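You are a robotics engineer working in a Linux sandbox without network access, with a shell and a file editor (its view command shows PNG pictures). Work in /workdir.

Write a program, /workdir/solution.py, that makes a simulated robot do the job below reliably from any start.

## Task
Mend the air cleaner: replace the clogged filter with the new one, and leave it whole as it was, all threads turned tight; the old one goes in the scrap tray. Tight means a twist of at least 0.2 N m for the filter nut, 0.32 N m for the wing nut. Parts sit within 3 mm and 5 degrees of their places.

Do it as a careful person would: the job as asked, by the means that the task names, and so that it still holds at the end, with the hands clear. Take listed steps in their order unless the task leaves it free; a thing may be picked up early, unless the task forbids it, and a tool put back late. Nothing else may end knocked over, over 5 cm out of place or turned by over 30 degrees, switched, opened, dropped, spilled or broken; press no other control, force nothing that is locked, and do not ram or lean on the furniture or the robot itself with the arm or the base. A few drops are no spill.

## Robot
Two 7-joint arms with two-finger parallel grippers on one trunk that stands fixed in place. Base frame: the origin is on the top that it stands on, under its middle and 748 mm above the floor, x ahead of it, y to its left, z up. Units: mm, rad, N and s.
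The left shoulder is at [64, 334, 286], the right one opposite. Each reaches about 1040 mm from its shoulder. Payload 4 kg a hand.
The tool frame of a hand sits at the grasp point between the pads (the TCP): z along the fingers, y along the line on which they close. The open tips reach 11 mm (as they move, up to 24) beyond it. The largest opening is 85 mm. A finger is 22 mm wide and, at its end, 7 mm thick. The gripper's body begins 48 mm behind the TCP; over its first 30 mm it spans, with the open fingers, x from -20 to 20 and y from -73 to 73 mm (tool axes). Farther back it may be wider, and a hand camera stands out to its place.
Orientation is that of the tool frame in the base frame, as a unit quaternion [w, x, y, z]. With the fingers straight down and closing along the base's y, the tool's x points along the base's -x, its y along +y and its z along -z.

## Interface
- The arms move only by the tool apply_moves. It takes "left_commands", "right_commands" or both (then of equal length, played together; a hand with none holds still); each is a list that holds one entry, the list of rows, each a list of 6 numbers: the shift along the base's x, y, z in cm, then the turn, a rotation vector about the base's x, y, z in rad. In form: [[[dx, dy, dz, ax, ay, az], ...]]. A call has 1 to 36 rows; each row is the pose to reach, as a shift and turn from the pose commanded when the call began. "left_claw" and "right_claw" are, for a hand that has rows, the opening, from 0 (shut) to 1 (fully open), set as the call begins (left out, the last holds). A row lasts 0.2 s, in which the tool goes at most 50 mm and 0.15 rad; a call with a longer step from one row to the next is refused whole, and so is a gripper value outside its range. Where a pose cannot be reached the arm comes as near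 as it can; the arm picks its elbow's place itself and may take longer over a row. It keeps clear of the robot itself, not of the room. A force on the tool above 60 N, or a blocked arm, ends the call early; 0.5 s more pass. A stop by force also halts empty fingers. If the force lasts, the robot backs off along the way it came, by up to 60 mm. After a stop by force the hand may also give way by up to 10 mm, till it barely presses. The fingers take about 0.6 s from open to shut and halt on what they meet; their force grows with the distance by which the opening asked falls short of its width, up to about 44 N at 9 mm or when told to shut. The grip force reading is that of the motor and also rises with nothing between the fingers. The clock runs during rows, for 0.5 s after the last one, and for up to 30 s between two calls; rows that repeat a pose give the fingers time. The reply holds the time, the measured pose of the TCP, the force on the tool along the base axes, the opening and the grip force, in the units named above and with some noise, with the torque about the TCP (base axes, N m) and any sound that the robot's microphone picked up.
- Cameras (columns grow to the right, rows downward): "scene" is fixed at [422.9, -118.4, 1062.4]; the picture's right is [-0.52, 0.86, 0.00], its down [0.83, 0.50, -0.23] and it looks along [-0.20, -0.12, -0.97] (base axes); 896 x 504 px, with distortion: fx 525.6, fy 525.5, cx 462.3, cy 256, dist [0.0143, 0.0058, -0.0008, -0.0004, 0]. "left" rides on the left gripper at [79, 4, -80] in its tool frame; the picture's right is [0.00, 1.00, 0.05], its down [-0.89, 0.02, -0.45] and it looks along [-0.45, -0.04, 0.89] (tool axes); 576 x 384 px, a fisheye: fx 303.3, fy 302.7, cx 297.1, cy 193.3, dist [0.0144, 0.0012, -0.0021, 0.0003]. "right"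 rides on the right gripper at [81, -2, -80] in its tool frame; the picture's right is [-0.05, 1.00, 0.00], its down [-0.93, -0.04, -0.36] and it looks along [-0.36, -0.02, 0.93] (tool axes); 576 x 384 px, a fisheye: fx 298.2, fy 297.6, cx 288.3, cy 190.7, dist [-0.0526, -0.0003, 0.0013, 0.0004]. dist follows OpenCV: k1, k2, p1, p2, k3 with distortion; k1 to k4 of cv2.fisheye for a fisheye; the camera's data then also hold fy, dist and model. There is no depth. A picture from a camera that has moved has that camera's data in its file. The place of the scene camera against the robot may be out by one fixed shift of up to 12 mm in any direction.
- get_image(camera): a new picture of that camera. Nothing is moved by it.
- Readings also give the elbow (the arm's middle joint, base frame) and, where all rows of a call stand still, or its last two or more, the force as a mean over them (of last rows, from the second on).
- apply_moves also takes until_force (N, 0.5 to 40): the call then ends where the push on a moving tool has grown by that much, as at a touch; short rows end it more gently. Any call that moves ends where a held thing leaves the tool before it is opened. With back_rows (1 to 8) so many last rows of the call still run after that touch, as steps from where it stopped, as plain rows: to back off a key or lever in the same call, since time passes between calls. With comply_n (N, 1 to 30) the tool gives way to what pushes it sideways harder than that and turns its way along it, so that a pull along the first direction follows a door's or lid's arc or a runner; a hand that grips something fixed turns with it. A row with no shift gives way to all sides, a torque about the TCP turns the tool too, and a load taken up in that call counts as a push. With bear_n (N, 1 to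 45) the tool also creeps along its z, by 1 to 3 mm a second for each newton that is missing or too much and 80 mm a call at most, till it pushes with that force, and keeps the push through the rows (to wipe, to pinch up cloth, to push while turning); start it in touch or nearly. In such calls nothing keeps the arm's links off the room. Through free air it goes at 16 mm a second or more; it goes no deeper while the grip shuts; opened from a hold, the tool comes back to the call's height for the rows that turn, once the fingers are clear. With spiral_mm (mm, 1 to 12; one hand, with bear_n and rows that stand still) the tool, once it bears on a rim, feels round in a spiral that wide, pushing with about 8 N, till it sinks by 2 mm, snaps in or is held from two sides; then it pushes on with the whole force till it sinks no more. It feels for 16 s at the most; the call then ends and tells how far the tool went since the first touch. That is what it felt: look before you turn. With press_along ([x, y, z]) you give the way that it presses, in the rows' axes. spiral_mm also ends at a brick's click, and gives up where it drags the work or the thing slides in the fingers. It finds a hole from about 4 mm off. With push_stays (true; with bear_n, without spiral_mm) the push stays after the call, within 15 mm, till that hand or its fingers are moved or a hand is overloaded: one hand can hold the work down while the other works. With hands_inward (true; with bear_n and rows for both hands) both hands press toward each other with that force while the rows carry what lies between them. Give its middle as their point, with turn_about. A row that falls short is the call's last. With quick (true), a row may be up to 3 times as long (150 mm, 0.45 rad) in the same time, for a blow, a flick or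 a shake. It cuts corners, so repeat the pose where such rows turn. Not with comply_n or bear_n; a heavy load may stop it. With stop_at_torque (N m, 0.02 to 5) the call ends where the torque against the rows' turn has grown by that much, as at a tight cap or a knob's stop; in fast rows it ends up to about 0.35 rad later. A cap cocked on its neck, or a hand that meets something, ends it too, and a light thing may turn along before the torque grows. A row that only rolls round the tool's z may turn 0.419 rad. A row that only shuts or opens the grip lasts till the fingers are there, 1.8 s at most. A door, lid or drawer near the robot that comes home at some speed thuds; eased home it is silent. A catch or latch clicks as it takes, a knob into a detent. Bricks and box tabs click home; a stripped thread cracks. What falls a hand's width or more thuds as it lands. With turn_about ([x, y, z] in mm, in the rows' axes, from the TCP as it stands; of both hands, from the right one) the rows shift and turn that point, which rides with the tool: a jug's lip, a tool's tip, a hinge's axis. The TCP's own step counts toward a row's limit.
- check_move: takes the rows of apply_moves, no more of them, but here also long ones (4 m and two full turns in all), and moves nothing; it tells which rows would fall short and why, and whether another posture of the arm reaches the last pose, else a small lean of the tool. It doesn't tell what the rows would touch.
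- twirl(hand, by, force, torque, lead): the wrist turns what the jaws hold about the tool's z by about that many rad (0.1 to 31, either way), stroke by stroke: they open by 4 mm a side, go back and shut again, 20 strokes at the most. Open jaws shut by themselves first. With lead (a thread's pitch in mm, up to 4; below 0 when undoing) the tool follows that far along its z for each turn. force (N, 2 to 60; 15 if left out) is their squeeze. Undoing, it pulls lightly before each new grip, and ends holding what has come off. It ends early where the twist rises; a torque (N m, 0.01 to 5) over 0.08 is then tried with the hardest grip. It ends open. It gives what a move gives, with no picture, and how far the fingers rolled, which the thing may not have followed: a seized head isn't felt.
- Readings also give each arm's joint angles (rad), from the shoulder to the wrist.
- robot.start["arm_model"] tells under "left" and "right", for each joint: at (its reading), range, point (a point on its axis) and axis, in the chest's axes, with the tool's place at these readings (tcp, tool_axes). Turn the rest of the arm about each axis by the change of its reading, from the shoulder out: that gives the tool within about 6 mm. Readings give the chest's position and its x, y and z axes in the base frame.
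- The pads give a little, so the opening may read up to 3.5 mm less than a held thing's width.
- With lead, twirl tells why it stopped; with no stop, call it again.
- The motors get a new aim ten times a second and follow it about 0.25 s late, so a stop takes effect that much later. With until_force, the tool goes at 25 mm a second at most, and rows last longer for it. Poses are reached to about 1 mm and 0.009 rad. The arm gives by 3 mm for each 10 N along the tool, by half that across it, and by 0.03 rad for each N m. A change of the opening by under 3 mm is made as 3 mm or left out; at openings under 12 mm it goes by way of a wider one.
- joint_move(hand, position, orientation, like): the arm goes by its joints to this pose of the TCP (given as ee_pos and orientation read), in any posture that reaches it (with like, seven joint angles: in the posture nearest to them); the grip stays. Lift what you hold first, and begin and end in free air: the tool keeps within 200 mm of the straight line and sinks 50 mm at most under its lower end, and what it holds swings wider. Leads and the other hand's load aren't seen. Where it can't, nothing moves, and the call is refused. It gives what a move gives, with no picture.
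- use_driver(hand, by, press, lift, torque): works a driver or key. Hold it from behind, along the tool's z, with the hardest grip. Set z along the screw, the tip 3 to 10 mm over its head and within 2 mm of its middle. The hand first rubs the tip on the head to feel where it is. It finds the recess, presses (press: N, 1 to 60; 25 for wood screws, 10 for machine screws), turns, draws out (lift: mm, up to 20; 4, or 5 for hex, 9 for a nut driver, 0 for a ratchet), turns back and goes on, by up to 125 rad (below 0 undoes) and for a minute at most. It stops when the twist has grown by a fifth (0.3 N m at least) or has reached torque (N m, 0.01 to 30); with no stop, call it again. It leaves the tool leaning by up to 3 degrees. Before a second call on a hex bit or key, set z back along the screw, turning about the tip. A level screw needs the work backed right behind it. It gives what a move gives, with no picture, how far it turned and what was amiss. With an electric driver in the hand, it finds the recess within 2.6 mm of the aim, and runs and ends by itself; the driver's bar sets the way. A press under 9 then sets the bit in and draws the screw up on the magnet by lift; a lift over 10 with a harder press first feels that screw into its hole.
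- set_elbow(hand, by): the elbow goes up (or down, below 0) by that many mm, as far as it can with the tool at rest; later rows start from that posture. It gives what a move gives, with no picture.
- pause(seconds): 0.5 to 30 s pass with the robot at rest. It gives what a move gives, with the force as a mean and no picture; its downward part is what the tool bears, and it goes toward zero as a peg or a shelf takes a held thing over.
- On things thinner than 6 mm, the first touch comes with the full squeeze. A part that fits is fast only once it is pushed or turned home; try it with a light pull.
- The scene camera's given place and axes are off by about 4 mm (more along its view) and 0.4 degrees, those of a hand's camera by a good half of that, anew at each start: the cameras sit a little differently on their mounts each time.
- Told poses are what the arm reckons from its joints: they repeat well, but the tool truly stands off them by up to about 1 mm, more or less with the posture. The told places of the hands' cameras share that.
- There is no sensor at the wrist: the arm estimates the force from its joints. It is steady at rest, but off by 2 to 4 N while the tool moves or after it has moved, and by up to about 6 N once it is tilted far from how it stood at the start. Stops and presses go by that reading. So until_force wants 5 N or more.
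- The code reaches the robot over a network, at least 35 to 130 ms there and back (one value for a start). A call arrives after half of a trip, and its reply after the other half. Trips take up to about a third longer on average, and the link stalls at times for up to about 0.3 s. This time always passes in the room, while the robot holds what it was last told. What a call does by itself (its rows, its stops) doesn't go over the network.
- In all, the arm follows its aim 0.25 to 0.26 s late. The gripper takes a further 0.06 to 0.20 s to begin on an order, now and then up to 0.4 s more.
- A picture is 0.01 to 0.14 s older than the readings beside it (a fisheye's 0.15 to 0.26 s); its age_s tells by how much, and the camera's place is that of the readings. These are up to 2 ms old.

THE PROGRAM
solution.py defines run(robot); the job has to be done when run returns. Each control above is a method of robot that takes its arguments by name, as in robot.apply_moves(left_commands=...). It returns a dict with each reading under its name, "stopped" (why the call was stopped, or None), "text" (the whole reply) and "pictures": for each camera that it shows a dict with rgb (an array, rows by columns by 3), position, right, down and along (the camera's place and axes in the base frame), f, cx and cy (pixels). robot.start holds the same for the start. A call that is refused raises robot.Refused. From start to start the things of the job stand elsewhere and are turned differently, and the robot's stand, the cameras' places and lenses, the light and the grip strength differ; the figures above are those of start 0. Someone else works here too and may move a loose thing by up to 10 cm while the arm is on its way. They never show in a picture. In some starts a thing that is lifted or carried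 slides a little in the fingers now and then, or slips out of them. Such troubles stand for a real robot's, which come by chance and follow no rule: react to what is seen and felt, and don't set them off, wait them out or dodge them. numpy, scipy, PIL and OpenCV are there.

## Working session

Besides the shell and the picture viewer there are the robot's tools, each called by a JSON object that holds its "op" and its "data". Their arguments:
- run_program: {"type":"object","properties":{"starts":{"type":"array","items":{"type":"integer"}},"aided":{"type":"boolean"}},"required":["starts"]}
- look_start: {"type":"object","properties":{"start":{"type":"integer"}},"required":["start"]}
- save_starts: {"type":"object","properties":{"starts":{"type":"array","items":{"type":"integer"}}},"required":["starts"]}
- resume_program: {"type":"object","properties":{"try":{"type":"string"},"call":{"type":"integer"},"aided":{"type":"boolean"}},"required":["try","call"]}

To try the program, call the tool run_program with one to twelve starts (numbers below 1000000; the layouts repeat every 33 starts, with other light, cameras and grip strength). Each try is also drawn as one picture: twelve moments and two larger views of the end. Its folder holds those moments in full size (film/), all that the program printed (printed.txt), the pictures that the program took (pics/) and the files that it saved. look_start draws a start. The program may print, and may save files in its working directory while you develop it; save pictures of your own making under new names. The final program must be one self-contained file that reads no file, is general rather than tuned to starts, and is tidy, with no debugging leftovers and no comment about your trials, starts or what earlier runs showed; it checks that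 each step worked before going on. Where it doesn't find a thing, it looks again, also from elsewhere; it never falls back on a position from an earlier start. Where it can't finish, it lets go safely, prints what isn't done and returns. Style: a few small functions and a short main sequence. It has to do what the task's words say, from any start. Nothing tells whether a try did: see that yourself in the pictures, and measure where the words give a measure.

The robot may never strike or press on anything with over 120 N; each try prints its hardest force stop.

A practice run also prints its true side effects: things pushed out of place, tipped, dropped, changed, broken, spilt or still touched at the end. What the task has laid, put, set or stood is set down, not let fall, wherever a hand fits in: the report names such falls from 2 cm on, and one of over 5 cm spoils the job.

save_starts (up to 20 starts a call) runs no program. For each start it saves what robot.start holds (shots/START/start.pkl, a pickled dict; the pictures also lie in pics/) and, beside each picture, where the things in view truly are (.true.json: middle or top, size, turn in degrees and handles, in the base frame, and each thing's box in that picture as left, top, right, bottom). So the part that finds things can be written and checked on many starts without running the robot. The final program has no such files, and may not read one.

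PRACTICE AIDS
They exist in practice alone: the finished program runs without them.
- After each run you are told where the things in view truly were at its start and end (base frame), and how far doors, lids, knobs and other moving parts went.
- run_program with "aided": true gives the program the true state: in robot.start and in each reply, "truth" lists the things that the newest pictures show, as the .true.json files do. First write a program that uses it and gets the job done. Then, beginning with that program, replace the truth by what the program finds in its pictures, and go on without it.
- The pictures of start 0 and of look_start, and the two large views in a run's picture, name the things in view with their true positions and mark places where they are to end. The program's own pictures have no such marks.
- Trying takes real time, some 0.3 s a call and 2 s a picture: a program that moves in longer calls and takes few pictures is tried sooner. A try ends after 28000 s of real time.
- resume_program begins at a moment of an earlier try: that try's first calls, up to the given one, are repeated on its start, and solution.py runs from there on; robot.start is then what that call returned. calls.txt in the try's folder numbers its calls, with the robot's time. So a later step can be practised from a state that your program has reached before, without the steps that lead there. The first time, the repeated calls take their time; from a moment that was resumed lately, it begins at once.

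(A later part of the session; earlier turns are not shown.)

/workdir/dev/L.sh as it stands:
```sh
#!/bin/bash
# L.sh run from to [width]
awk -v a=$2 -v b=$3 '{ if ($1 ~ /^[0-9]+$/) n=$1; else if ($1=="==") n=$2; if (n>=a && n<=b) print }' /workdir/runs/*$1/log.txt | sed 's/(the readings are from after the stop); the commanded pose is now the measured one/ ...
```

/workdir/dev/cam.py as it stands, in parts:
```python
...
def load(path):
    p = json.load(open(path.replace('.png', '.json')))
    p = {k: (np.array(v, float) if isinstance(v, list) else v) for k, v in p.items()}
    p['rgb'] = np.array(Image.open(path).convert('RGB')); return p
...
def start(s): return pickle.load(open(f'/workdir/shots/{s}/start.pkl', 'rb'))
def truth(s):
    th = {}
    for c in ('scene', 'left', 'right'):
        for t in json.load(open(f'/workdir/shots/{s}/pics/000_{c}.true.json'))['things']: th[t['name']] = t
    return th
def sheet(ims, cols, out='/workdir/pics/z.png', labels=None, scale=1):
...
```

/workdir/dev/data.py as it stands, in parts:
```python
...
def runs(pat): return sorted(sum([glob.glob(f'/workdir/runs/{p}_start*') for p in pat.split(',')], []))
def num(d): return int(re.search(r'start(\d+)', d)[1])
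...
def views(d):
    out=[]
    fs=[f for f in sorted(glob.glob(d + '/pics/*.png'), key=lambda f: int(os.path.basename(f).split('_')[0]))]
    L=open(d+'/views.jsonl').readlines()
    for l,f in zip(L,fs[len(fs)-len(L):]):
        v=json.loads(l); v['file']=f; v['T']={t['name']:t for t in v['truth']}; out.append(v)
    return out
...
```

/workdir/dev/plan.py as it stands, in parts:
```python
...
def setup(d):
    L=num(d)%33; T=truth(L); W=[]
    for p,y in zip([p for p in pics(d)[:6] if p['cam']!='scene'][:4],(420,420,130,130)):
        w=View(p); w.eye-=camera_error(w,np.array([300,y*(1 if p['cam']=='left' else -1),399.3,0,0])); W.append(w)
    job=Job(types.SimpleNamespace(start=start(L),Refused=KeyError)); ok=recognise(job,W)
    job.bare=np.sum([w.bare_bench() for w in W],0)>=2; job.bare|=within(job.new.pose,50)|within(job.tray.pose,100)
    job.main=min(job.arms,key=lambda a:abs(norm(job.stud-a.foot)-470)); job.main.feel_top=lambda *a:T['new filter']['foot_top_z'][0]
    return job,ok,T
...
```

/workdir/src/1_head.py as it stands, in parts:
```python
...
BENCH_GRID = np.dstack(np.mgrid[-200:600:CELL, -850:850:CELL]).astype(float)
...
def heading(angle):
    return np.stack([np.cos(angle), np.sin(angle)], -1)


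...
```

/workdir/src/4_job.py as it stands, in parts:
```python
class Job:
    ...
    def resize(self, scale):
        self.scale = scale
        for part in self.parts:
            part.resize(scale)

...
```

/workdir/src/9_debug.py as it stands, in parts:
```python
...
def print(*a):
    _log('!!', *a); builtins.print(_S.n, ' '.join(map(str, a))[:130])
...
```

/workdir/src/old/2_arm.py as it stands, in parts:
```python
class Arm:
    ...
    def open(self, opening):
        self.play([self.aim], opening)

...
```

```bash
cd /workdir; dev/L.sh 024_start162 176 200 170; echo ...; dev/L.sh 024_start162 312 345 170
```

```text
176 358 l put_aside/take_off/unscrew p=155.4 -65.9 129.0 y=0.25 F=3 -3 1 Tz=0.11 w=25.7
177 359 l take_off/unscrew/load_is_free p=154.1 -65.2 132.3 y=0.25 F=2 -3 -0 Tz=-0.09 w=25.7
178 360 l put_aside/take_off p=154.6 -65.4 178.0 y=0.24 F=1 -2 -1 Tz=-0.02 w=25.7
180 364 l stow/set_down/travel p=263.4 -201.1 43.4 y=-1.13 F=2 -1 -0 Tz=-0.04 w=0.0 q=1.3 0.9 0.3 1.4 -0.2 0.9 0.1 stopped in row 14 (left hand): the held thing left the 
!! put_aside: the filter nut slipped out of the hand
182 368 l search/overlook/travel p=294.2 -223.2 240.3 y=0.00 F=2 -1 1 Tz=0.09 w=0.0 q=1.4 0.8 0.5 1.0 -0.4 1.5 -1.0
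183 369 l search/overlook/look p=294.2 -223.2 240.2 y=0.00 F=2 -1 1 Tz=0.09 w=84.8
186 370 l search/overlook/travel p=303.9 -156.3 240.3 y=0.00 F=1 -3 -0 Tz=0.03 w=84.8 q=1.4 0.6 0.6 1.2 -0.3 1.3 -0.8
187 371 l search/overlook/look p=303.9 -156.6 240.3 y=0.00 F=1 -3 -0 Tz=0.03 w=84.8
188 FIT filter nut x2 0.62 at 392 12 4 yaw=167 tilt=90 0s | err=144.8 148.4 -0.6 yaw=41.0 tilt=90
== 188 scrap clogged filter bench=-8.5 scale=0.979 stud=155.2 -66.1 -2.90 0.25
190 378 l overlook/park/travel p=200.4 699.7 400.1 y=1.20 F=1 0 -0 Tz=-0.02 w=84.8 q=-0.3 0.4 1.3 1.4 -0.3 1.7 0.4
192 380 r search/overlook/travel p=358.4 -446.2 239.5 y=0.01 F=-1 -2 -2 Tz=0.00 w=85.3 q=0.5 0.2 1.1 2.0 -0.2 1.1 0.6
193 381 r search/overlook/look p=358.8 -446.8 239.7 y=0.01 F=-1 -1 -2 Tz=0.01 w=85.3
196 383 r search/overlook/travel p=380.2 -326.3 239.7 y=0.01 F=-1 -2 -1 Tz=0.08 w=85.3 q=0.8 0.1 0.9 2.0 -0.1 1.1 0.2
197 384 r search/overlook/look p=380.2 -326.3 239.7 y=0.01 F=-1 -2 -1 Tz=0.08 w=85.3
200 387 r take_off/park/travel p=199.7 -701.1 399.1 y=-1.20 F=1 1 -1 Tz=-0.05 w=85.3 q=1.1 -0.3 1.9 1.4 0.3 1.6 -0.3
...
312 576 l put_on/lower_onto_stud/align p=155.8 -66.1 214.6 y=-1.32 F=2 -1 1 Tz=-0.01 w=54.0
313 577 l put_on/lower_onto_stud/align p=155.8 -66.1 214.6 y=-1.32 F=3 -1 1 Tz=-0.01 w=54.0
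314 583 l put_on/lower_onto_stud/touch p=155.0 -66.9 101.3 y=-1.32 F=1 -2 1 Tz=0.10 w=54.0 TOUCH
315 584 l put_on/release p=156.0 -66.1 101.5 y=-1.32 F=1 -2 0 Tz=0.16 w=79.9
316 586 l put_on/release p=155.4 -66.0 145.9 y=-1.32 F=2 -1 1 Tz=-0.17 w=79.9
317 587 l put_on/align p=155.3 -66.0 146.0 y=-1.32 F=2 -1 1 Tz=-0.16 w=14.3
318 588 l put_on/align p=155.4 -66.1 146.0 y=-1.33 F=1 -1 1 Tz=-0.02 w=14.3
319 589 l put_on/feel_top p=155.3 -66.4 136.6 y=-1.33 F=-1 -0 1 Tz=0.09 w=14.3
320 590 l put_on/feel_top/touch p=155.1 -66.8 121.0 y=-1.33 F=1 -0 0 Tz=0.17 w=14.3 TOUCH
321 591 l put_on/feel_top p=155.4 -66.2 151.0 y=-1.33 F=0 0 1 Tz=-0.14 w=14.3
== 321 put_on filter nut bench=-8.5 scale=0.979 stud=155.2 -66.1 -2.90 0.25
323 599 l approach/park/travel p=199.8 699.4 400.0 y=1.19 F=1 -0 1 Tz=-0.01 w=14.3 q=-0.8 0.2 0.6 1.4 -0.1 1.6 0.1
325 606 r pick/approach/travel p=406.8 -89.6 199.5 y=2.35 l=0.52 F=-1 -0 -1 Tz=0.12 w=85.3 q=0.7 0.5 -0.4 1.8 0.7 1.2 0.9
326 609 r pick/approach/travel p=382.1 14.5 109.8 y=2.92 l=0.60 F=-1 2 1 Tz=0.04 w=85.3 q=0.9 0.7 -0.4 1.9 1.2 0.9 0.8
327 610 r approach/look_closely/look p=382.2 14.4 110.3 y=2.92 l=0.60 F=-1 2 0 Tz=0.04 w=85.3
328 FIT filter nut x1 0.21 at 413 -14 -1 yaw=0 tilt=180 0s | err=165.6 122.0 -5.6 yaw=41.0 tilt=90
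330 615 r search/overlook/travel p=339.6 -33.2 239.4 y=0.00 F=0 -1 -3 Tz=-0.09 w=85.3 q=0.8 0.3 -0.0 1.7 0.0 1.1 -0.8
331 616 r search/overlook/look p=339.9 -33.1 239.2 y=0.00 F=0 -1 -3 Tz=-0.09 w=85.3
334 618 r search/overlook/travel p=339.7 57.5 239.8 y=0.00 F=-0 -1 -1 Tz=-0.01 w=85.3 q=0.9 0.5 -0.1 1.5 0.0 1.2 -1.0
335 618 r search/overlook/look p=339.9 57.1 240.0 y=0.00 F=-0 -1 -0 Tz=-0.01 w=85.3
336 FIT filter nut x2 0.65 at 369 -183 4 yaw=172 tilt=90 0s | err=122.0 -47.2 -0.6 yaw=41.0 tilt=90
338 625 r approach/park/travel p=200.2 -699.3 399.2 y=-1.20 F=0 2 -1 Tz=0.11 w=85.3 q=-0.5 0.2 0.9 1.4 -0.2 1.6 0.2
340 633 l pick/approach/travel p=433.1 83.2 199.6 y=-2.07 l=0.44 F=0 -1 -0 Tz=0.11 w=85.3 q=0.6 0.6 -0.4 1.6 0.6 1.3 0.8
341 637 l pick/approach/travel p=359.0 -182.3 138.8 y=3.00 l=0.60 F=1 -1 0 Tz=0.22 w=85.3 q=1.0 0.8 -0.5 1.6 1.2 1.0 1.2
342 638 l approach/look_closely/look p=359.2 -182.2 138.8 y=3.00 l=0.60 F=1 -1 0 Tz=0.23 w=85.3
343 FIT filter nut x1 0.42 at 406 -189 4 yaw=259 tilt=90 0s | err=159.4 -52.8 -0.6 yaw=41.0 tilt=90
345 646 l approach/park/travel p=199.3 700.4 399.5 y=1.20 F=0 -3 2 Tz=-0.11 w=85.3 q=-0.7 0.2 0.6 1.4 -0.1 1.6 0.1
```

```bash
cd /workdir; dev/L.sh 024_start153 351 450 150 | grep -v regrasp | sed 's/put_on\/screw_down//' | awk '{printf "%s %s %s %s %s | ", $1,$7,$11,$12,$13} END{print ""}'; dev/L.sh 024_start153 815 832 150;  dev/L.sh 024_start153 886 925 170; dev/L.sh 024_start153 1598 1610 230
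```

```text
352 y=1.95 Tz=-0.58 w=24.9 TORQUE | 353 y=1.86 Tz=0.32 w=24.9  | 354 y=1.74 Tz=0.44 w=25.3  | 355 y=1.61 Tz=0.34 w=25.3  | 356 y=1.49 Tz=0.06 w=25.3  | 357 y=1.37 Tz=0.12 w=24.9  | 358 y=1.26 Tz=0.63 w=24.9  | 359 y=1.14 Tz=0.38 w=25.3  | 360 y=1.01 Tz=0.22 w=25.3  | 361 y=0.88 Tz=0.12 w=24.9  | 362 y=0.78 Tz=0.26 w=24.9  | 363 y=0.66 Tz=0.53 w=25.3  | 364 y=0.53 Tz=0.22 w=25.3  | 365 y=0.40 Tz=0.09 w=25.3  | 366 y=0.29 Tz=0.20 w=24.4  | 367 y=0.18 Tz=0.52 w=25.3  | 368 y=0.06 Tz=0.43 w=25.3  | 369 y=-0.07 Tz=0.11 w=25.3  | 370 y=-0.19 Tz=0.08 w=24.9  | 371 y=-0.30 Tz=0.53 w=24.9  | 374 y=2.69 Tz=0.22 w=25.3  | 375 y=2.56 Tz=0.19 w=25.3  | 376 y=2.43 Tz=0.01 w=24.9  | 377 y=2.33 Tz=0.34 w=24.9  | 378 y=2.21 Tz=0.42 w=25.3  | 379 y=2.08 Tz=0.23 w=25.3  | 380 y=1.96 Tz=0.02 w=25.3  | 381 y=1.84 Tz=0.24 w=24.4  | 382 y=1.73 Tz=0.61 w=25.3  | 383 y=1.60 Tz=0.35 w=25.3  | 384 y=1.48 Tz=0.06 w=25.3  | 385 y=1.35 Tz=0.18 w=24.9  | 386 y=1.25 Tz=0.54 w=24.9  | 387 y=1.13 Tz=0.35 w=25.3  | 388 y=1.00 Tz=0.18 w=25.3  | 389 y=0.87 Tz=0.08 w=24.9  | 390 y=0.77 Tz=0.31 w=24.4  | 391 y=0.65 Tz=0.54 w=25.3  | 392 y=0.52 Tz=0.31 w=25.3  | 393 y=0.40 Tz=0.15 w=25.3  | 394 y=0.27 Tz=0.15 w=24.9  | 395 y=0.17 Tz=0.55 w=24.9  | 396 y=0.04 Tz=0.26 w=25.3  | 397 y=-0.08 Tz=0.11 w=25.3  | 398 y=-0.21 Tz=0.07 w=24.9  | 399 y=-0.32 Tz=0.42 w=24.9  | 402 y=2.68 Tz=0.31 w=25.3  | 403 y=2.56 Tz=0.34 w=25.3  | 404 y=2.43 Tz=0.10 w=25.3  | 405 y=2.32 Tz=-0.04 w=24.4  | 406 y=2.21 Tz=0.35 w=25.3  | 407 y=2.08 Tz=0.39 w=25.3  | 408 y=1.96 Tz=0.15 w=25.3  | 409 y=1.84 Tz=0.14 w=24.9  | 410 y=1.73 Tz=0.47 w=24.9  | 411 y=1.60 Tz=0.38 w=25.3  | 412 y=1.48 Tz=0.09 w=25.3  | 413 y=1.35 Tz=0.02 w=24.9  | 414 y=1.25 Tz=0.41 w=24.9  | 415 y=1.13 Tz=0.34 w=25.3  | 416 y=1.00 Tz=0.23 w=25.3  | 417 y=0.88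 Tz=0.06 w=25.3  | 418 y=0.76 Tz=0.17 w=24.4  | 419 y=0.65 Tz=0.45 w=25.3  | 420 y=0.52 Tz=0.34 w=25.3  | 421 y=0.39 Tz=0.14 w=25.3  | 422 y=0.27 Tz=0.18 w=24.9  | 423 y=0.17 Tz=0.43 w=24.9  | 424 y=0.04 Tz=0.32 w=25.3  | 425 y=-0.09 Tz=0.18 w=25.3  | 426 y=-0.21 Tz=-0.09 w=25.3  | 427 y=-0.32 Tz=0.30 w=24.4  | 430 y=2.73 Tz=-0.18 w=25.3 TORQUE | 431 y=2.63 Tz=0.50 w=25.3  | 432 y=2.49 Tz=-0.22 w=25.3  | 433 y=2.38 Tz=0.07 w=24.9  | 434 y=2.27 Tz=0.43 w=24.9  | 435 y=2.15 Tz=0.43 w=25.3  | 436 y=2.02 Tz=0.15 w=25.3  | 437 y=1.90 Tz=0.07 w=25.3  | 438 y=1.79 Tz=0.22 w=24.4  | 439 y=1.67 Tz=0.59 w=25.3  | 440 y=1.55 Tz=0.43 w=25.3  | 441 y=1.42 Tz=0.21 w=25.3  | 442 y=1.30 Tz=0.09 w=24.9  | 443 y=1.19 Tz=0.36 w=24.9  | 444 y=1.07 Tz=0.33 w=25.3  | 445 y=0.94 Tz=0.19 w=25.3  | 446 y=0.82 Tz=-0.03 w=25.3  | 447 y=0.71 Tz=0.40 w=24.4  | 448 y=0.59 Tz=0.38 w=25.3  | 449 y=0.46 Tz=0.16 w=25.3  | 450 y=0.34 Tz=0.04 w=25.3  | 
815 1194 r put_on/screw_down p=215.3 89.8 125.2 y=0.42 F=3 -2 0 Tz=0.33 w=24.9
816 1195 r put_on/screw_down p=214.4 89.2 125.2 y=0.30 F=3 -3 1 Tz=0.41 w=25.3
817 1197 r put_on/screw_down p=214.7 89.3 125.3 y=0.17 F=-1 -1 0 Tz=0.15 w=25.3
818 1197 r put_on/screw_down p=216.0 89.7 125.4 y=0.05 F=2 0 0 Tz=0.05 w=25.3
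819 1198 r put_on/screw_down p=215.1 89.9 125.4 y=-0.06 F=1 -0 0 Tz=0.22 w=24.4
820 1199 r put_on/screw_down p=214.7 90.0 125.4 y=-0.17 F=0 0 -1 Tz=0.50 w=24.9
821 1200 r put_on/screw_down p=215.5 89.8 125.5 y=-0.30 F=2 -0 2 Tz=0.43 w=25.3
!! put_on: the filter nut does not get tight
822 1202 r free_hands/release p=215.4 89.8 125.3 y=-0.31 F=0 1 1 Tz=-0.10 w=56.1
823 1203 r free_hands/release p=215.1 89.8 171.2 y=-0.31 F=0 1 0 Tz=-0.18 w=56.1
825 1204 r put_aside/take_off/travel p=215.8 89.8 199.0 y=-0.34 F=1 1 1 Tz=-0.10 w=56.1 q=0.5 0.7 -1.1 1.6 0.7 1.2 -2.2
826 1205 r put_aside/take_off/align p=215.6 89.7 198.6 y=-0.34 F=1 1 1 Tz=-0.08 w=56.1
827 1205 r put_aside/take_off/align p=216.1 90.1 198.1 y=-0.36 F=1 1 2 Tz=-0.09 w=56.1
828 1206 r put_on/put_aside/take_off p=216.3 90.1 153.4 y=-0.36 F=0 1 -0 Tz=-0.03 w=56.1
829 1209 r put_aside/take_off/touch p=216.4 90.4 123.5 y=-0.36 F=0 -0 3 Tz=-0.12 w=56.1
830 1210 r put_aside/take_off/grasp p=216.3 89.5 123.8 y=-0.36 F=-1 -4 4 Tz=0.06 w=25.3
831 1213 r put_aside/take_off/unscrew p=217.3 89.4 124.4 y=2.76 F=1 -2 2 Tz=-0.50 w=25.3
832 1214 r take_off/unscrew/load_is_free p=217.2 89.4 124.4 y=2.77 F=2 -2 -9 Tz=-0.18 w=25.3
886 1343 r unscrew/regrasp/grasp p=221.6 87.4 130.8 y=-0.37 F=1 1 1 Tz=-0.17 w=24.9
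887 1346 r put_aside/take_off/unscrew p=221.7 87.6 131.3 y=2.77 F=1 -1 1 Tz=-0.52 w=24.4
888 1347 r take_off/unscrew/load_is_free p=221.7 87.6 131.4 y=2.77 F=1 1 -8 Tz=-0.32 w=24.9
889 1351 r take_off/unscrew/regrasp p=222.0 87.8 131.2 y=-0.36 F=1 1 0 Tz=-0.07 w=56.3
890 1352 r unscrew/regrasp/grasp p=222.2 87.4 131.1 y=-0.36 F=0 -1 1 Tz=0.06 w=24.9
891 1354 r put_aside/take_off/unscrew p=225.4 100.4 136.9 y=1.58 l=-0.02 F=0 1 2 Tz=-0.06 w=0.0 q=1.0 0.6 -0.4 1.7 0.3 0.9 0.1 stopped in row 7 (right hand): the held thi
!! put_on: the filter nut slipped out of the hand
893 1358 r put_aside/take_off/travel p=221.0 87.6 198.4 y=-0.36 F=0 -0 1 Tz=-0.08 w=0.0 q=1.2 0.4 0.1 1.7 -0.0 1.0 -1.5
894 1359 r put_aside/take_off/align p=221.0 87.6 198.2 y=-0.36 F=0 -0 1 Tz=-0.09 w=56.1
895 1360 r put_aside/take_off/align p=221.1 87.6 198.2 y=-0.36 F=0 -0 1 Tz=-0.08 w=56.1
896 1361 r put_on/put_aside/take_off p=221.0 87.0 153.3 y=-0.36 F=1 -0 1 Tz=-0.03 w=56.1
897 1364 r put_aside/take_off/touch p=221.3 87.1 123.3 y=-0.36 F=1 -0 2 Tz=0.01 w=56.1
898 1365 r put_aside/take_off/grasp p=221.4 87.6 123.6 y=-0.36 F=2 3 2 Tz=-0.11 w=24.9
899 1368 r put_aside/take_off/unscrew p=222.9 86.9 124.3 y=2.77 F=3 -2 2 Tz=-0.36 w=24.4
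900 1369 r take_off/unscrew/load_is_free p=223.0 87.0 124.3 y=2.78 F=4 2 -9 Tz=-0.21 w=24.4
901 1372 r take_off/unscrew/regrasp p=221.5 87.1 123.7 y=-0.36 F=2 0 1 Tz=-0.05 w=56.3
902 1374 r unscrew/regrasp/grasp p=221.6 87.5 123.7 y=-0.36 F=-1 2 3 Tz=-0.21 w=24.4
903 1377 r put_aside/take_off/unscrew p=224.4 111.2 127.6 y=1.65 l=-0.07 F=2 4 -1 Tz=-0.11 w=0.0 q=1.0 0.6 -0.3 1.8 0.2 0.8 0.2 stopped in row 8 (right hand): the held th
!! put_on: the filter nut slipped out of the hand
905 1381 r put_aside/take_off/travel p=221.5 86.4 199.0 y=-0.36 F=-1 -0 1 Tz=-0.05 w=0.0 q=1.3 0.4 0.1 1.7 -0.1 1.0 -1.5
906 1382 r put_aside/take_off/align p=221.6 86.5 198.8 y=-0.36 F=-1 -0 1 Tz=-0.04 w=55.7
907 1383 r put_aside/take_off/align p=221.4 87.4 199.1 y=-0.36 F=-1 1 1 Tz=0.06 w=55.7
908 1384 r put_on/put_aside/take_off p=220.9 87.6 153.1 y=-0.36 F=1 -0 1 Tz=-0.04 w=55.7
909 1386 r put_aside/take_off/touch p=221.0 87.1 123.8 y=-0.36 F=1 -1 0 Tz=-0.10 w=55.7
910 1388 r put_aside/take_off/grasp p=221.2 87.6 123.6 y=-0.36 F=1 0 2 Tz=-0.07 w=24.4
911 1391 r put_aside/take_off/unscrew p=221.7 87.4 124.5 y=2.77 F=1 -0 0 Tz=-0.43 w=24.4
912 1392 r take_off/unscrew/load_is_free p=221.8 87.5 124.6 y=2.78 F=1 3 -10 Tz=-0.27 w=24.4
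913 1396 r take_off/unscrew/regrasp p=221.2 87.6 124.2 y=-0.36 F=0 -0 1 Tz=-0.09 w=56.3
914 1397 r unscrew/regrasp/grasp p=221.3 87.8 124.4 y=-0.36 F=-0 -1 2 Tz=-0.10 w=24.4
915 1400 r put_aside/take_off/unscrew p=221.4 87.8 124.5 y=2.78 F=-1 -3 0 Tz=-0.33 w=24.4
916 1400 r take_off/unscrew/load_is_free p=221.4 87.8 124.5 y=2.78 F=1 0 -10 Tz=-0.04 w=24.4
917 1404 r take_off/unscrew/regrasp p=220.9 87.5 125.1 y=-0.37 F=1 1 2 Tz=-0.19 w=56.3
918 1406 r unscrew/regrasp/grasp p=221.3 87.8 124.9 y=-0.36 F=0 2 2 Tz=-0.29 w=24.4
919 1409 r put_aside/take_off/unscrew p=221.3 87.7 124.9 y=2.78 F=-1 -0 1 Tz=-0.28 w=24.9
920 1410 r take_off/unscrew/load_is_free p=221.3 87.7 124.9 y=2.78 F=1 3 -9 Tz=-0.30 w=24.9
921 1414 r take_off/unscrew/regrasp p=221.1 88.0 125.6 y=-0.36 F=1 0 0 Tz=-0.02 w=56.3
922 1415 r unscrew/regrasp/grasp p=221.0 87.9 125.3 y=-0.36 F=1 -0 0 Tz=-0.01 w=24.9
923 1418 r put_aside/take_off/unscrew p=215.6 89.8 125.4 y=2.79 F=-7 2 1 Tz=-0.11 w=24.9
924 1419 r take_off/unscrew/load_is_free p=215.7 89.8 125.4 y=2.79 F=-7 4 -6 Tz=-0.13 w=24.9
925 1423 r take_off/unscrew/regrasp p=219.7 88.6 126.0 y=-0.36 F=-0 0 1 Tz=-0.08 w=56.3
1598 2342 r take_off/unscrew/regrasp p=219.4 88.1 132.5 y=-0.36 F=0 0 1 Tz=-0.06 w=56.1
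1599 2344 r unscrew/regrasp/grasp p=219.9 88.3 132.4 y=-0.36 F=1 0 1 Tz=0.00 w=25.3
1600 2347 r put_aside/take_off/unscrew p=220.3 88.2 132.8 y=2.77 F=1 -1 -0 Tz=-0.38 w=25.3
1601 2348 r take_off/unscrew/load_is_free p=220.3 88.2 132.8 y=2.77 F=2 2 -9 Tz=-0.14 w=25.3
1602 2352 r take_off/unscrew/regrasp p=220.2 88.4 132.9 y=-0.37 F=0 0 0 Tz=0.00 w=56.1
1603 2353 r unscrew/regrasp/grasp p=220.2 88.3 132.9 y=-0.37 F=0 0 0 Tz=0.09 w=25.3
1604 2356 r put_aside/take_off/unscrew p=220.0 88.2 139.0 y=2.78 F=-0 -4 12 Tz=0.01 w=5.3
!! put_on: the filter nut slipped out of the hand
1606 2357 r put_aside/take_off/travel p=220.0 88.5 139.2 y=2.78 F=-1 0 -1 Tz=-0.18 w=5.3 q=0.7 0.7 -0.9 1.7 0.6 1.0 1.0 stopped in row 3 (right hand): the force on the tool passed its limit at 77 N 
!! put_on: the right arm stopped: stopped in row 3 (right hand): the force on the tool passed its limit at 77 N 
== 1606 withdraw bench=-4.3 scale=0.943 stud=219.8 88.3 -0.36 2.78
1608 2358 r withdraw/park/travel p=220.0 88.6 139.4 y=2.78 F=-1 -1 0 Tz=-0.12 w=5.3 q=0.7 0.7 -0.9 1.7 0.6 1.0 1.0 stopped in row 3 (right hand): the force on the tool passed its limit at 74 N 
!! withdraw: the right arm stopped: stopped in row 3 (right hand): the force on the tool passed its limit at 74 N 
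1610 2359 r withdraw/park/travel p=220.1 88.4 139.4 y=2.77 F=-0 -0 0 Tz=-0.09 w=5.3 q=0.7 0.7 -0.8 1.7 0.6 1.0 1.0 stopped in row 3 (right hand): the force on the tool passed its limit at 76 N 
!! withdraw: the right arm stopped: stopped in row 3 (right hand): the force on the tool passed its limit at 76 N 
```

```bash
cd /workdir; cat dev/cam.py dev/data.py dev/vt.py dev/plan.py; for s in 141 144 145 148 150; do echo $s; grep -E 'put_on/screw_down p|^==' runs/024_start$s/log.txt | awk '/^==/{if($3=="put_on")print ""; next} {printf "%s%s ", substr($11,4), ($13=="TORQUE"?"*":"")} END{print ""}' | grep .; done
```

```text
import numpy as np, cv2, json, pickle
from PIL import Image
np.set_printoptions(precision=2, suppress=True, linewidth=200)
def load(path):
    p = json.load(open(path.replace('.png', '.json')))
    p = {k: (np.array(v, float) if isinstance(v, list) else v) for k, v in p.items()}
    p['rgb'] = np.array(Image.open(path).convert('RGB')); return p
def axes(p): return np.array([p['right'], p['down'], p['along']])
def K(p): return np.array([[p['f'], 0, p['cx']], [0, p['fy'], p['cy']], [0, 0, 1]])
def rays(p, uv):
    uv = np.array(uv, float).reshape(-1, 1, 2)
    n = cv2.fisheye.undistortPoints(uv, K(p), p['dist']) if p['model'] == 'fisheye' else cv2.undistortPoints(uv, K(p), p['dist'])
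    d = np.c_[n.reshape(-1, 2), np.ones(len(n))] @ axes(p)
    return d / np.linalg.norm(d, axis=1)[:, None]
def hit(p, uv, v, ax=2):
    d = rays(p, uv); return p['position'] + d * ((v - p['position'][ax]) / d[:, ax])[:, None]
def proj(p, P):
    c = (np.array(P, float) - p['position']) @ axes(p).T
    x, y, z = c[..., 0], c[..., 1], c[..., 2]; k = p['dist']
    if p['model'] == 'fisheye':
        r = np.hypot(x, y) + 1e-9; t = np.arctan2(r, z); t2 = t * t
        s = t * (1 + t2 * (k[0] + t2 * (k[1] + t2 * (k[2] + t2 * k[3])))) / r; u, v = x * s, y * s
    else:
        x, y = x / z, y / z; r2 = x * x + y * y; s = 1 + r2 * (k[0] + r2 * (k[1] + r2 * k[4]))
        u = x * s + 2 * k[2] * x * y + k[3] * (r2 + 2 * x * x); v = y * s + k[2] * (r2 + 2 * y * y) + 2 * k[3] * x * y
    return np.stack([p['f'] * u + p['cx'], p['fy'] * v + p['cy']], -1)
def start(s): return pickle.load(open(f'/workdir/shots/{s}/start.pkl', 'rb'))
def truth(s):
    th = {}
    for c in ('scene', 'left', 'right'):
        for t in json.load(open(f'/workdir/shots/{s}/pics/000_{c}.true.json'))['things']: th[t['name']] = t
    return th
def sheet(ims, cols, out='/workdir/pics/z.png', labels=None, scale=1):
    ims = [np.array(Image.open(i).convert('RGB')) if isinstance(i, str) else i for i in ims]
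    ims = [np.dstack([i] * 3) if i.ndim == 2 else i for i in ims]
    if scale != 1: ims = [cv2.resize(i, None, fx=scale, fy=scale, interpolation=cv2.INTER_CUBIC if scale > 1 else cv2.INTER_AREA) for i in ims]
    h = max(i.shape[0] for i in ims); w = max(i.shape[1] for i in ims)
    S = np.zeros((h * -(-len(ims) // cols), w * cols, 3), np.uint8)
    for k, i in enumerate(ims):
        y, x = k // cols * h, k % cols * w
        S[y:y + i.shape[0], x:x + i.shape[1]] = np.clip(i, 0, 255)
        if labels is not None: cv2.putText(S, str(labels[k]), (x + 3, y + 16), 0, 0.55, (0, 255, 255), 2)
    Image.fromarray(S).save(out)
from cam import *
import glob, re, os
def runs(pat): return sorted(sum([glob.glob(f'/workdir/runs/{p}_start*') for p in pat.split(',')], []))
def num(d): return int(re.search(r'start(\d+)', d)[1])
def pics(d, skip0=True):
    out = []
    for f in sorted(glob.glob(d + '/pics/*.png'), key=lambda f: int(os.path.basename(f).split('_')[0])):
        if skip0 and '/000_' in f: continue
        p = load(f); p['file'] = f; p['cam'] = f.split('_')[-1][:-4]; out.append(p)
    return out
def views(d):
    out=[]
    fs=[f for f in sorted(glob.glob(d + '/pics/*.png'), key=lambda f: int(os.path.basename(f).split('_')[0]))]
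    L=open(d+'/views.jsonl').readlines()
    for l,f in zip(L,fs[len(fs)-len(L):]):
        v=json.loads(l); v['file']=f; v['T']={t['name']:t for t in v['truth']}; out.append(v)
    return out
def crop(p,P,r,size=300):
    c=proj(p,P); k=p['f']/np.linalg.norm(np.array(P)-p['position'])*r; s=size/2/k
    return cv2.warpAffine(p['rgb'],np.array([[s,0,size/2-s*c[0]],[0,s,size/2-s*c[1]]]),(size,size),flags=cv2.INTER_CUBIC)
from data import *
import types,time,sys
for f in ('1_head','2_arm','3_vision'): exec(open(f'/workdir/src/{f}.py').read())
def parts():
    return {p.name:p for p in (Part('wing nut',is_dark,lathe(HUB)+block_pair(*WINGS),17.6,142,.32),Part('filter cover',is_red,lathe(COVER),45,48),Part('filter nut',is_brass,lathe(NUT),26.2,108,.2),Part('clogged filter',is_dull,lathe(FILTER),56,48),Part('new filter',is_orange,lathe(FILTER),56,48),Part('scrap tray',is_blue,lathe([(88,0),(88,36)])))}
Z=np.zeros(3); ONE=np.ones(BENCH_GRID.shape[:2])
def turn(v): return Rotation.from_quat(np.roll(v['orientation'],-1))
from data import *
import sys,types,time
for f in ('1_head','2_arm','3_vision','4_job'): exec(open(f'/workdir/src/{f}.py').read())
ims=[];lab=[];seen=set(); out=[]
def set_down(job,arm,pose,landing):
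    arm.load.pose=landing; draw(arm.load,pose); arm.load=None
def grab(job,part,hold):
    a=hold.arm; a.load=part; a.hold=hold; part.on_stud=False; a.cargo=attitude(*hold.pose[3:]).inv().apply(part.points()-hold.pose[:3]); a.reply=dict(a.reply); a.reply[a.side+'_grip_width']=part.width(part.pose); return a
def take_off(job,part):
    part.pose=np.r_[job.stud,job.bench+part.seat+part.height/2,np.pi/2,0,0]; return grab(job,part,Hold(0,job.main,job.at_stud(job.seated(part),0),0))
def pick(job,part,wish):
    if part.on_stud: return take_off(job,part)
    h=best_hold(job,part,part.pose,wish); draw(part,h.pose); out.append(f'{part.name[:3]}:{h.arm.side[0]}{h.pose[4]:.1f}/{h.merit:.0f}'); return grab(job,part,h)
COL={'wing nut':(255,0,255),'filter cover':(255,0,0),'filter nut':(255,255,0),'clogged filter':(120,70,30),'new filter':(255,130,0),'scrap tray':(0,0,200)}
def draw(part,pose):
    px=lambda xy:tuple(((np.array(xy)-BENCH_GRID[0,0])/5*1.6)[::-1].astype(int).tolist())
    cv2.circle(im,px(pose[:2]),int(part.radius/5*1.6),COL[part.name],-1)
    if len(pose)==5: cv2.line(im,px(pose[:2]),px(pose[:2]+80*heading(pose[3])),(255,255,255))
def setup(d):
    L=num(d)%33; T=truth(L); W=[]
    for p,y in zip([p for p in pics(d)[:6] if p['cam']!='scene'][:4],(420,420,130,130)):
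        w=View(p); w.eye-=camera_error(w,np.array([300,y*(1 if p['cam']=='left' else -1),399.3,0,0])); W.append(w)
    job=Job(types.SimpleNamespace(start=start(L),Refused=KeyError)); ok=recognise(job,W)
    job.bare=np.sum([w.bare_bench() for w in W],0)>=2; job.bare|=within(job.new.pose,50)|within(job.tray.pose,100)
    job.main=min(job.arms,key=lambda a:abs(norm(job.stud-a.foot)-470)); job.main.feel_top=lambda *a:T['new filter']['foot_top_z'][0]
    return job,ok,T
go=lambda *a,**k:None
if __name__=='__main__':
  for d in runs(sys.argv[1]):
    L=num(d)%33
    if L in seen: continue
    seen.add(L); t0=time.time(); job,ok,T=setup(d); m=job.main; out=[]
    im=cv2.resize(np.dstack([job.bare*90]*3).astype(np.uint8),None,fx=1.6,fy=1.6)
    out+=[ok,(job.stud-T['filter cover']['centre'][:2]).round(),(job.new.pose[:2]-T['new filter']['centre'][:2]).round(),job.new.pose[4],round(job.scale-T['filter cover']['size'][2]/94,2)]
    draw(job.tray,job.tray.pose); draw(job.cover,job.stud)
    try:
        feel_bench(job)
        for part in job.parts[:3]: put_aside(job,part)
        h=best_hold(job,job.old,np.r_[job.tray.pose[:2],job.bench+34,0,0,0],(m,0)); out.append(f'tray:{h.arm.side[0]}{h.pose[4]:.1f}/{h.merit:.0f}')
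        fetch(job,job.old,(h.arm,h.end_lean)); set_down(job,h.arm,*placement(job,h.arm,job.tray.pose[:2],job.bench+4,job.obstacles(job.old))[1:])
        fetch(job,job.new,(m,0))
    except Trouble as e: out.append(e)
    print(L,m.side[0],*out,round(time.time()-t0))
    ims.append(im[::-1,::-1].copy()); lab.append(f'L{L} {m.side}')
  sheet(ims,4,labels=lab,scale=0.6)
141
                  
                          
144
                                  
                                                         
145
                                     
                      
148
                   
                      
150
                   
                    
```

```bash
cd /workdir/dev; ls ../shots | wc -l; python - <<'E'
from data import *
for L in range(33):
    T=truth(L); l=T.get('leaflet'); c=T.get('filter cover'); n=T.get('new filter'); t=T.get('scrap tray') or T.get('cleaner scrap')
    f=lambda t: np.array(t.get('centre',t.get('top')))[:2] if t else None
    st=start(L)
    print(L,'stud',f(c),'new',f(n),'tray',f(t),'leaf',(l['centre'],l['size'],l['yaw'],l.get('tilt'),l.get('foot_top_z')) if l else None, np.array(st['arm_model']['left']['point'][0][:2]).round(), np.array(st['left_ee_pos']).round())
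print(truth(22).keys(), truth(22).get('leaflet'))
E
```

```text
33
0 stud [  83. -187.] new [ 157. -571.] tray [175.  66.] leaf None [ 60. 330.] [456. -54. 395.]
1 stud [ 137. -159.] new [ 97. 201.] tray [ 304. -396.] leaf ([476.0, -55.0, 135.0], [443.0, 203.0, 280.0], -81.0, 0, [-5.0, 275.0]) [ 60. 330.] [371. -66. 426.]
2 stud [151. -49.] new [289. 252.] tray [ 205. -298.] leaf ([465.0, -35.0, 137.0], [437.0, 200.0, 276.0], -82.0, 0, [-1.0, 275.0]) [ 60. 330.] [370.  72. 348.]
3 stud [113.  84.] new [ 91. 215.] tray [ 199. -166.] leaf ([429.0, 115.0, 131.0], [440.0, 202.0, 278.0], -88.0, 0, [-8.0, 270.0]) [ 60. 330.] [398. 480. 370.]
4 stud [133. 164.] new [248. 140.] tray [ 107. -168.] leaf ([469.0, 123.0, 123.0], [393.0, 180.0, 249.0], -76.0, 0, [-1.0, 247.0]) [ 60. 330.] [399. 484. 402.]
5 stud [141. 217.] new [252. 529.] tray [ 179. -128.] leaf ([397.0, 247.0, 141.0], [447.0, 205.0, 282.0], -88.0, 0, [-1.0, 282.0]) [ 60. 330.] [318. 440. 394.]
6 stud [138. -96.] new [244. 138.] tray [ 301. -349.] leaf ([512.0, -82.0, 131.0], [438.0, 201.0, 277.0], -85.0, 0, [-7.0, 269.0]) [ 60. 330.] [459. -26. 376.]
7 stud [139. 106.] new [260.  57.] tray [242. -79.] leaf ([477.0, 154.0, 125.0], [413.0, 189.0, 261.0], -97.0, 0, [-6.0, 255.0]) [ 60. 330.] [291. 238. 423.]
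8 stud [149. 120.] new [119. 229.] tray [  90. -156.] leaf ([442.0, -17.0, 132.0], [417.0, 191.0, 263.0], -91.0, 0, [0.0, 263.0]) [ 60. 330.] [366. 402. 443.]
9 stud [ 208. -257.] new [ 308. -555.] tray [152.  67.] leaf None [ 60. 330.] [458. -47. 367.]
10 stud [149.  67.] new [258. 236.] tray [ 282. -182.] leaf ([454.0, 193.0, 134.0], [438.0, 201.0, 277.0], -102.0, 0, [-4.0, 273.0]) [ 60. 330.] [424. 341. 329.]
11 stud [ 179. -138.] new [  65. -205.] tray [134. 109.] leaf None [ 60. 330.] [374. -44. 446.]
12 stud [ 175. -137.] new [ 271. -296.] tray [160.  86.] leaf None [ 60. 330.] [454. -76. 336.]
13 stud [165. 140.] new [ 160. -202.] tray [262. 389.] leaf None [ 60. 330.] [314. 443. 429.]
14 stud [146. 132.] new [200. 264.] tray [ 172. -117.] leaf ([435.0, 158.0, 128.0], [421.0, 193.0, 266.0], -96.0, 0, [-5.0, 261.0]) [ 60. 330.] [391. 437. 335.]
15 stud [152. -53.] new [104.  94.] tray [ 307. -319.] leaf ([464.0, 48.0, 139.0], [450.0, 207.0, 285.0], -84.0, 0, [-3.0, 282.0]) [ 60. 330.] [459.  -2. 368.]
16 stud [205. 305.] new [202.  10.] tray [158. 614.] leaf None [ 60. 330.] [436. 469. 370.]
17 stud [121. 164.] new [220. 385.] tray [ 139. -148.] leaf ([428.0, 75.0, 122.0], [390.0, 179.0, 247.0], -102.0, 0, [-1.0, 245.0]) [ 60. 330.] [314. 444. 405.]
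18 stud [209. 301.] new [281. 163.] tray [166. 581.] leaf None [ 60. 330.] [391. 566. 390.]
19 stud [156. -65.] new [225. 194.] tray [ 206. -307.] leaf ([429.0, -94.0, 135.0], [448.0, 205.0, 283.0], -83.0, 0, [-7.0, 276.0]) [ 60. 330.] [543. -15. 304.]
20 stud [147. -42.] new [133. 107.] tray [ 227. -324.] leaf ([481.0, -186.0, 138.0], [444.0, 204.0, 281.0], -92.0, 0, [-2.0, 278.0]) [ 60. 330.] [376.  -3. 444.]
21 stud [216.  90.] new [ 144. -246.] tray [250. 388.] leaf None [ 60. 330.] [377. 462. 354.]
22 stud [  56. -129.] new [99. 94.] tray [ 221. -405.] leaf ([345.0, -46.0, 139.0], [449.0, 206.0, 284.0], -86.0, 0, [-2.0, 281.0]) [ 60. 330.] [372. -56. 340.]
23 stud [ 96. 189.] new [ 78. 553.] tray [254. -70.] leaf ([371.0, 324.0, 130.0], [424.0, 195.0, 268.0], -68.0, 0, [-4.0, 264.0]) [ 60. 330.] [364. 510. 383.]
24 stud [196. 212.] new [227.  77.] tray [231. 525.] leaf None [ 60. 330.] [378. 500. 360.]
25 stud [119.  81.] new [203. 186.] tray [ 154. -176.] leaf ([404.0, 15.0, 130.0], [429.0, 197.0, 271.0], -104.0, 0, [-5.0, 266.0]) [ 60. 330.] [351. 297. 403.]
26 stud [147.  65.] new [124. 191.] tray [  70. -169.] leaf ([475.0, 134.0, 137.0], [453.0, 208.0, 286.0], -77.0, 0, [-6.0, 280.0]) [ 60. 330.] [489. 391. 339.]
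27 stud [ 72. 172.] new [185. 484.] tray [  12. -152.] leaf ([333.0, 177.0, 130.0], [415.0, 190.0, 262.0], -92.0, 0, [-1.0, 261.0]) [ 60. 330.] [408. 476. 388.]
28 stud [ 186. -226.] new [ 261. -413.] tray [221.  76.] leaf None [ 60. 330.] [458. -37. 414.]
29 stud [138.  44.] new [244. 318.] tray [ 200. -271.] leaf ([467.0, 67.0, 124.0], [419.0, 192.0, 264.0], -93.0, 0, [-8.0, 256.0]) [ 60. 330.] [335. 172. 404.]
30 stud [155. -66.] new [ 80. 150.] tray [ 239. -375.] leaf ([470.0, -79.0, 134.0], [450.0, 206.0, 284.0], -101.0, 0, [-9.0, 276.0]) [ 60. 330.] [458. -40. 362.]
31 stud [126. 166.] new [257. 183.] tray [165. -73.] leaf ([467.0, 256.0, 124.0], [417.0, 191.0, 263.0], -84.0, 0, [-7.0, 256.0]) [ 60. 330.] [414. 475. 349.]
32 stud [120.  77.] new [223. 270.] tray [ 167. -173.] leaf ([448.0, 10.0, 131.0], [417.0, 191.0, 264.0], -96.0, 0, [-1.0, 263.0]) [ 60. 330.] [461. 496. 358.]
dict_keys(['new filter', 'filter cover', 'wing nut', 'cleaner scrap', 'leaflet', 'scrap tray']) {'name': 'leaflet', 'centre': [345.0, -46.0, 139.0], 'size': [449.0, 206.0, 284.0], 'yaw': -86.0, 'tilt': 0, 'foot_top_z': [-2.0, 281.0], 'box': [460, 9, 613, 215]}
```

```bash
cd /workdir/dev; python - <<'E'
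from data import *
ims=[];lab=[]
for r,ns in (('024_start149',(176,180)),('024_start162',(184,188,328,332,343)),('024_start135',(187,191))):
    for v in views('/workdir/runs/'+r):
        if v['n'] in ns: ims.append(v['file']); lab.append(f"{r[-3:]} {v['n']}")
sheet(ims,3,labels=lab)
E
cd ..; dev/L.sh 024_start135 176 192 200; dev/L.sh 024_start135 288 298 260
```

```text
176 367 r take_off/unscrew/load_is_free p=113.4 84.0 145.2 y=2.90 F=0 0 -2 Tz=-0.40 w=28.1
177 369 r put_aside/take_off p=112.9 83.6 194.9 y=2.90 F=-0 1 -0 Tz=-0.23 w=28.1
179 373 r stow/set_down/travel p=195.6 314.8 153.6 y=0.76 F=0 0 0 Tz=-0.14 w=28.1 q=1.3 1.0 -0.2 0.8 0.1 1.4 -0.7
180 381 r stow/set_down/touch p=195.4 315.7 15.9 y=0.76 F=0 0 5 Tz=-0.13 w=28.1
181 382 r stow/set_down/touch p=195.5 315.8 15.9 y=0.76 F=-0 -2 10 Tz=-0.14 w=28.1
!! put_aside: the filter nut found no footing
183 389 r stow/set_down/travel p=315.0 -64.6 113.8 y=0.34 F=-1 1 0 Tz=-0.06 w=0.0 q=0.7 0.4 -0.1 2.1 0.1 0.7 -0.5 stopped in row 33 (right hand): the held thing left the tool; the commanded pose is no
!! put_aside: the filter nut slipped out of the hand
185 391 r search/overlook/travel p=340.2 -110.4 256.4 y=0.00 F=-0 0 2 Tz=-0.30 w=0.0 q=0.6 0.2 -0.0 1.8 0.0 1.1 -0.7
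186 393 r search/overlook/look p=339.8 -110.0 256.2 y=0.00 F=0 0 0 Tz=-0.25 w=85.3
189 394 r search/overlook/travel p=338.9 -19.2 255.7 y=0.00 F=1 0 -0 Tz=-0.08 w=85.3 q=0.8 0.3 -0.1 1.7 0.0 1.2 -0.9
190 395 r search/overlook/look p=339.8 -19.8 255.5 y=0.00 F=0 0 0 Tz=-0.09 w=85.3
191 FIT filter nut x2 0.81 at 336 -146 1 yaw=0 tilt=0 0s | err=1.0 -0.1 -0.2 yaw=131.0 tilt=0
== 191 scrap clogged filter bench=-7.9 scale=1.083 stud=113.2 83.9 -0.24 2.90
289 554 l search/overlook/travel p=237.5 -120.3 255.7 y=-0.00 F=3 0 -1 Tz=0.01 w=85.3 q=1.2 0.5 0.1 1.4 -0.0 1.2 -1.2
290 555 l search/overlook/look p=237.4 -121.0 255.6 y=-0.00 F=1 -0 -1 Tz=0.01 w=85.3
== 291 put_on new filter bench=-7.9 scale=1.083 stud=113.2 83.9 -0.24 2.90
293 561 l approach/park/travel p=199.9 700.4 400.0 y=1.20 F=1 0 -2 Tz=0.09 w=85.3 q=-0.4 0.3 1.2 1.4 -0.3 1.7 0.3
295 569 r pick/approach/travel p=508.4 -161.8 233.6 y=1.07 l=-0.34 F=1 -0 0 Tz=-0.25 w=85.3 q=0.1 0.3 -0.1 1.8 -0.3 0.8 1.1
296 575 r pick/approach/travel p=260.7 219.8 252.5 y=2.32 l=-0.48 F=5 4 1 Tz=0.08 w=86.1 q=0.7 0.4 -0.5 1.7 -0.2 0.5 1.3 stopped in row 27 (right hand): the arm was blocked (hand on something outside); the commanded pose is now the measured one
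!! put_on: the right arm stopped: stopped in row 27 (right hand): the arm was blocked (hand on something outside); the commanded pose is now the measured one
!! put_on: row 1 steps farther than a row can; nothing moved
!! put_on: row 1 steps farther than a row can; nothing moved
!! put_on: row 1 steps farther than a row can; nothing moved
!! put_on: row 1 steps farther than a row can; nothing moved
!! put_on: row 1 steps farther than a row can; nothing moved
```

View /workdir/pics/z.png

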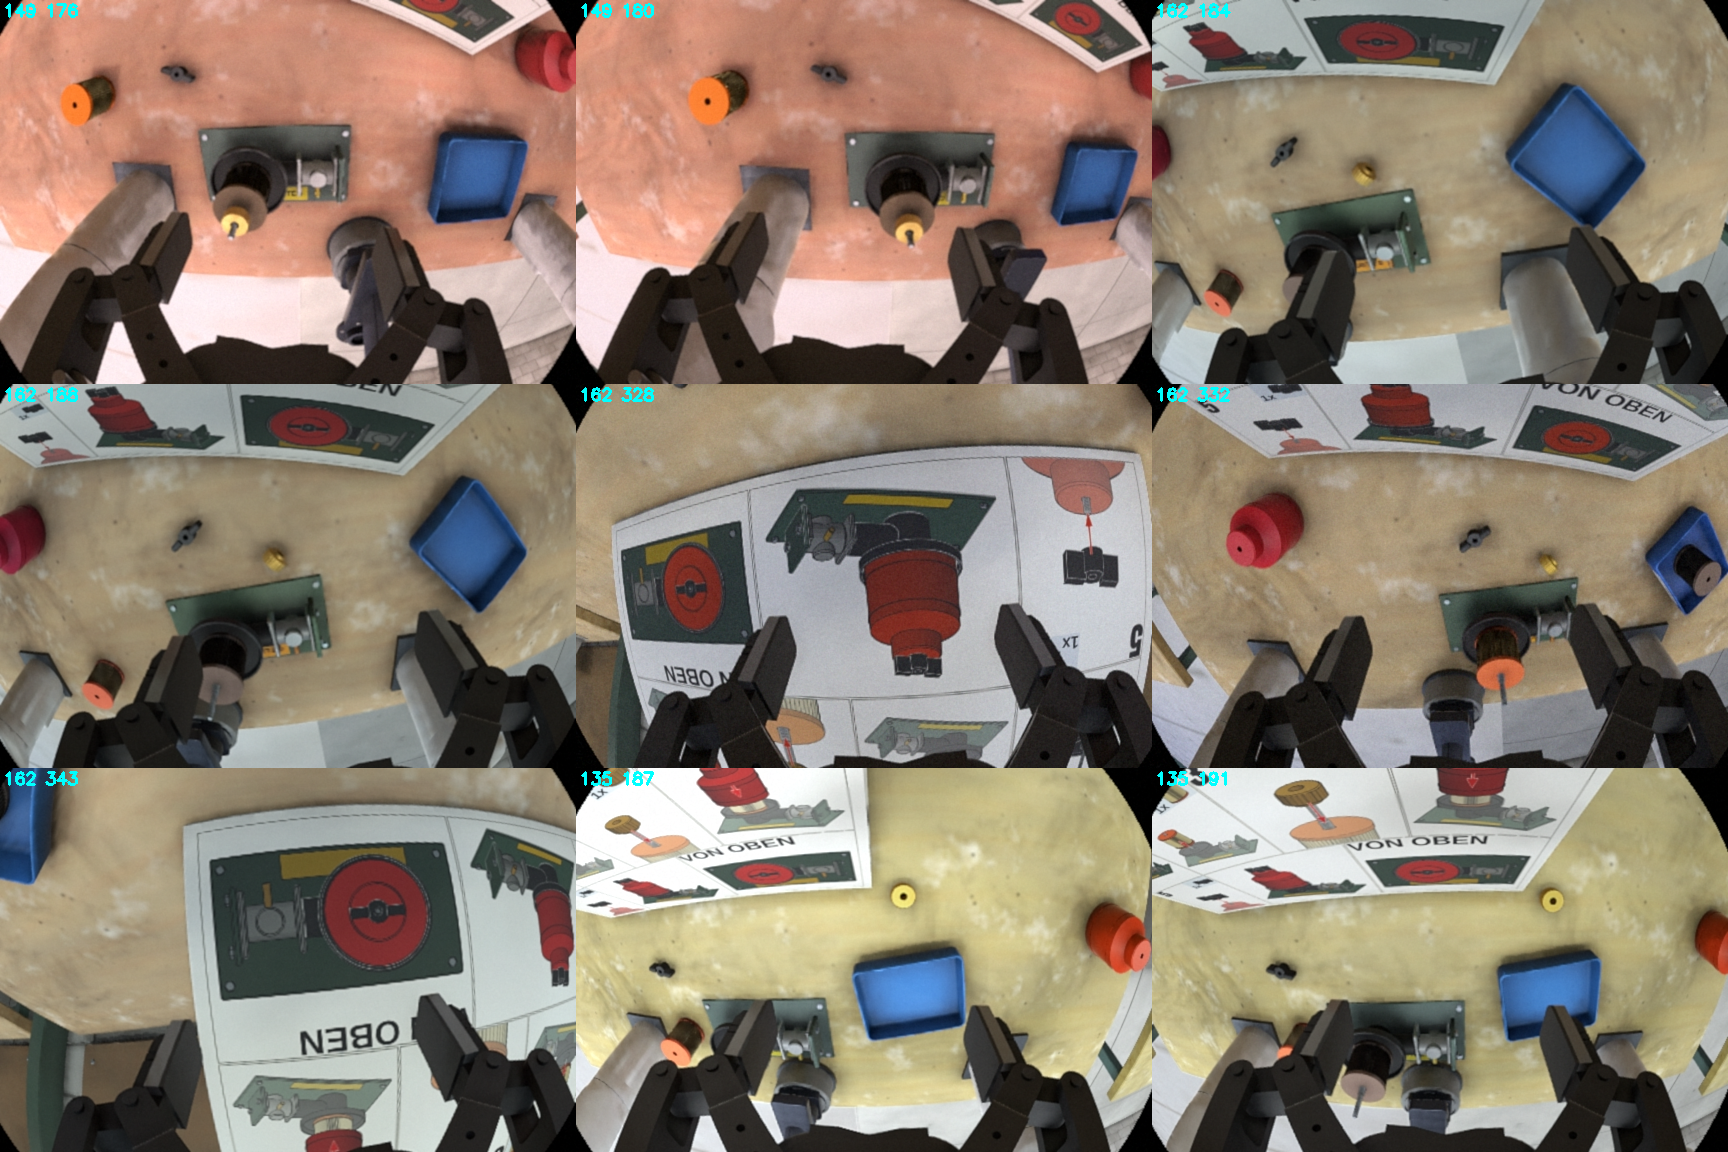

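```bash
cd /workdir/dev; cat > mk.py <<'E'
# cache survey results (bare maps etc.) for planning tests
from plan import *
import pickle
out={}
for d in runs('024,018,011,012,013')[::-1]:
    L=num(d)%33
    if L in out: continue
    job,ok,T=setup(d); out[L]=dict(d=d,bare=job.bare,stud=job.stud,new=job.new.pose,tray=job.tray.pose,scale=job.scale)
pickle.dump(out,open('maps.pkl','wb')); print(sorted(out))
E
time python mk.py; python - <<'E'
from vt import *
M=pickle.load(open('maps.pkl','rb')); ims=[];lab=[]
for L in sorted(M):
    im=cv2.resize(np.dstack([M[L]['bare']*110]*3).astype(np.uint8),None,fx=1.1,fy=1.1); l=truth(L).get('leaflet')
    px=lambda xy:((np.array(xy)-BENCH_GRID[0,0])/5*1.1)[...,::-1].astype(np.int32)
    if l:
        a=np.radians(l['yaw']); u,v=heading(a)*l['size'][0]/2,heading(a+np.pi/2)*l['size'][1]/2; c=np.array(l['centre'][:2])
        cv2.polylines(im,[px([c+u+v,c+u-v,c-u-v,c-u+v])],True,(255,0,0))
    cv2.circle(im,tuple(px(M[L]['stud']).tolist()),4,(0,255,0),-1)
    ims.append(im[::-1,::-1].copy()); lab.append(L)
sheet(ims,4,labels=lab)
E
```

```text
[0, 1, 2, 3, 4, 5, 7, 9, 11, 12, 13, 16, 17, 18, 21, 22, 23, 27, 30, 31]
real	2m17.121s
user	2m17.027s
sys	0m0.636s
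```

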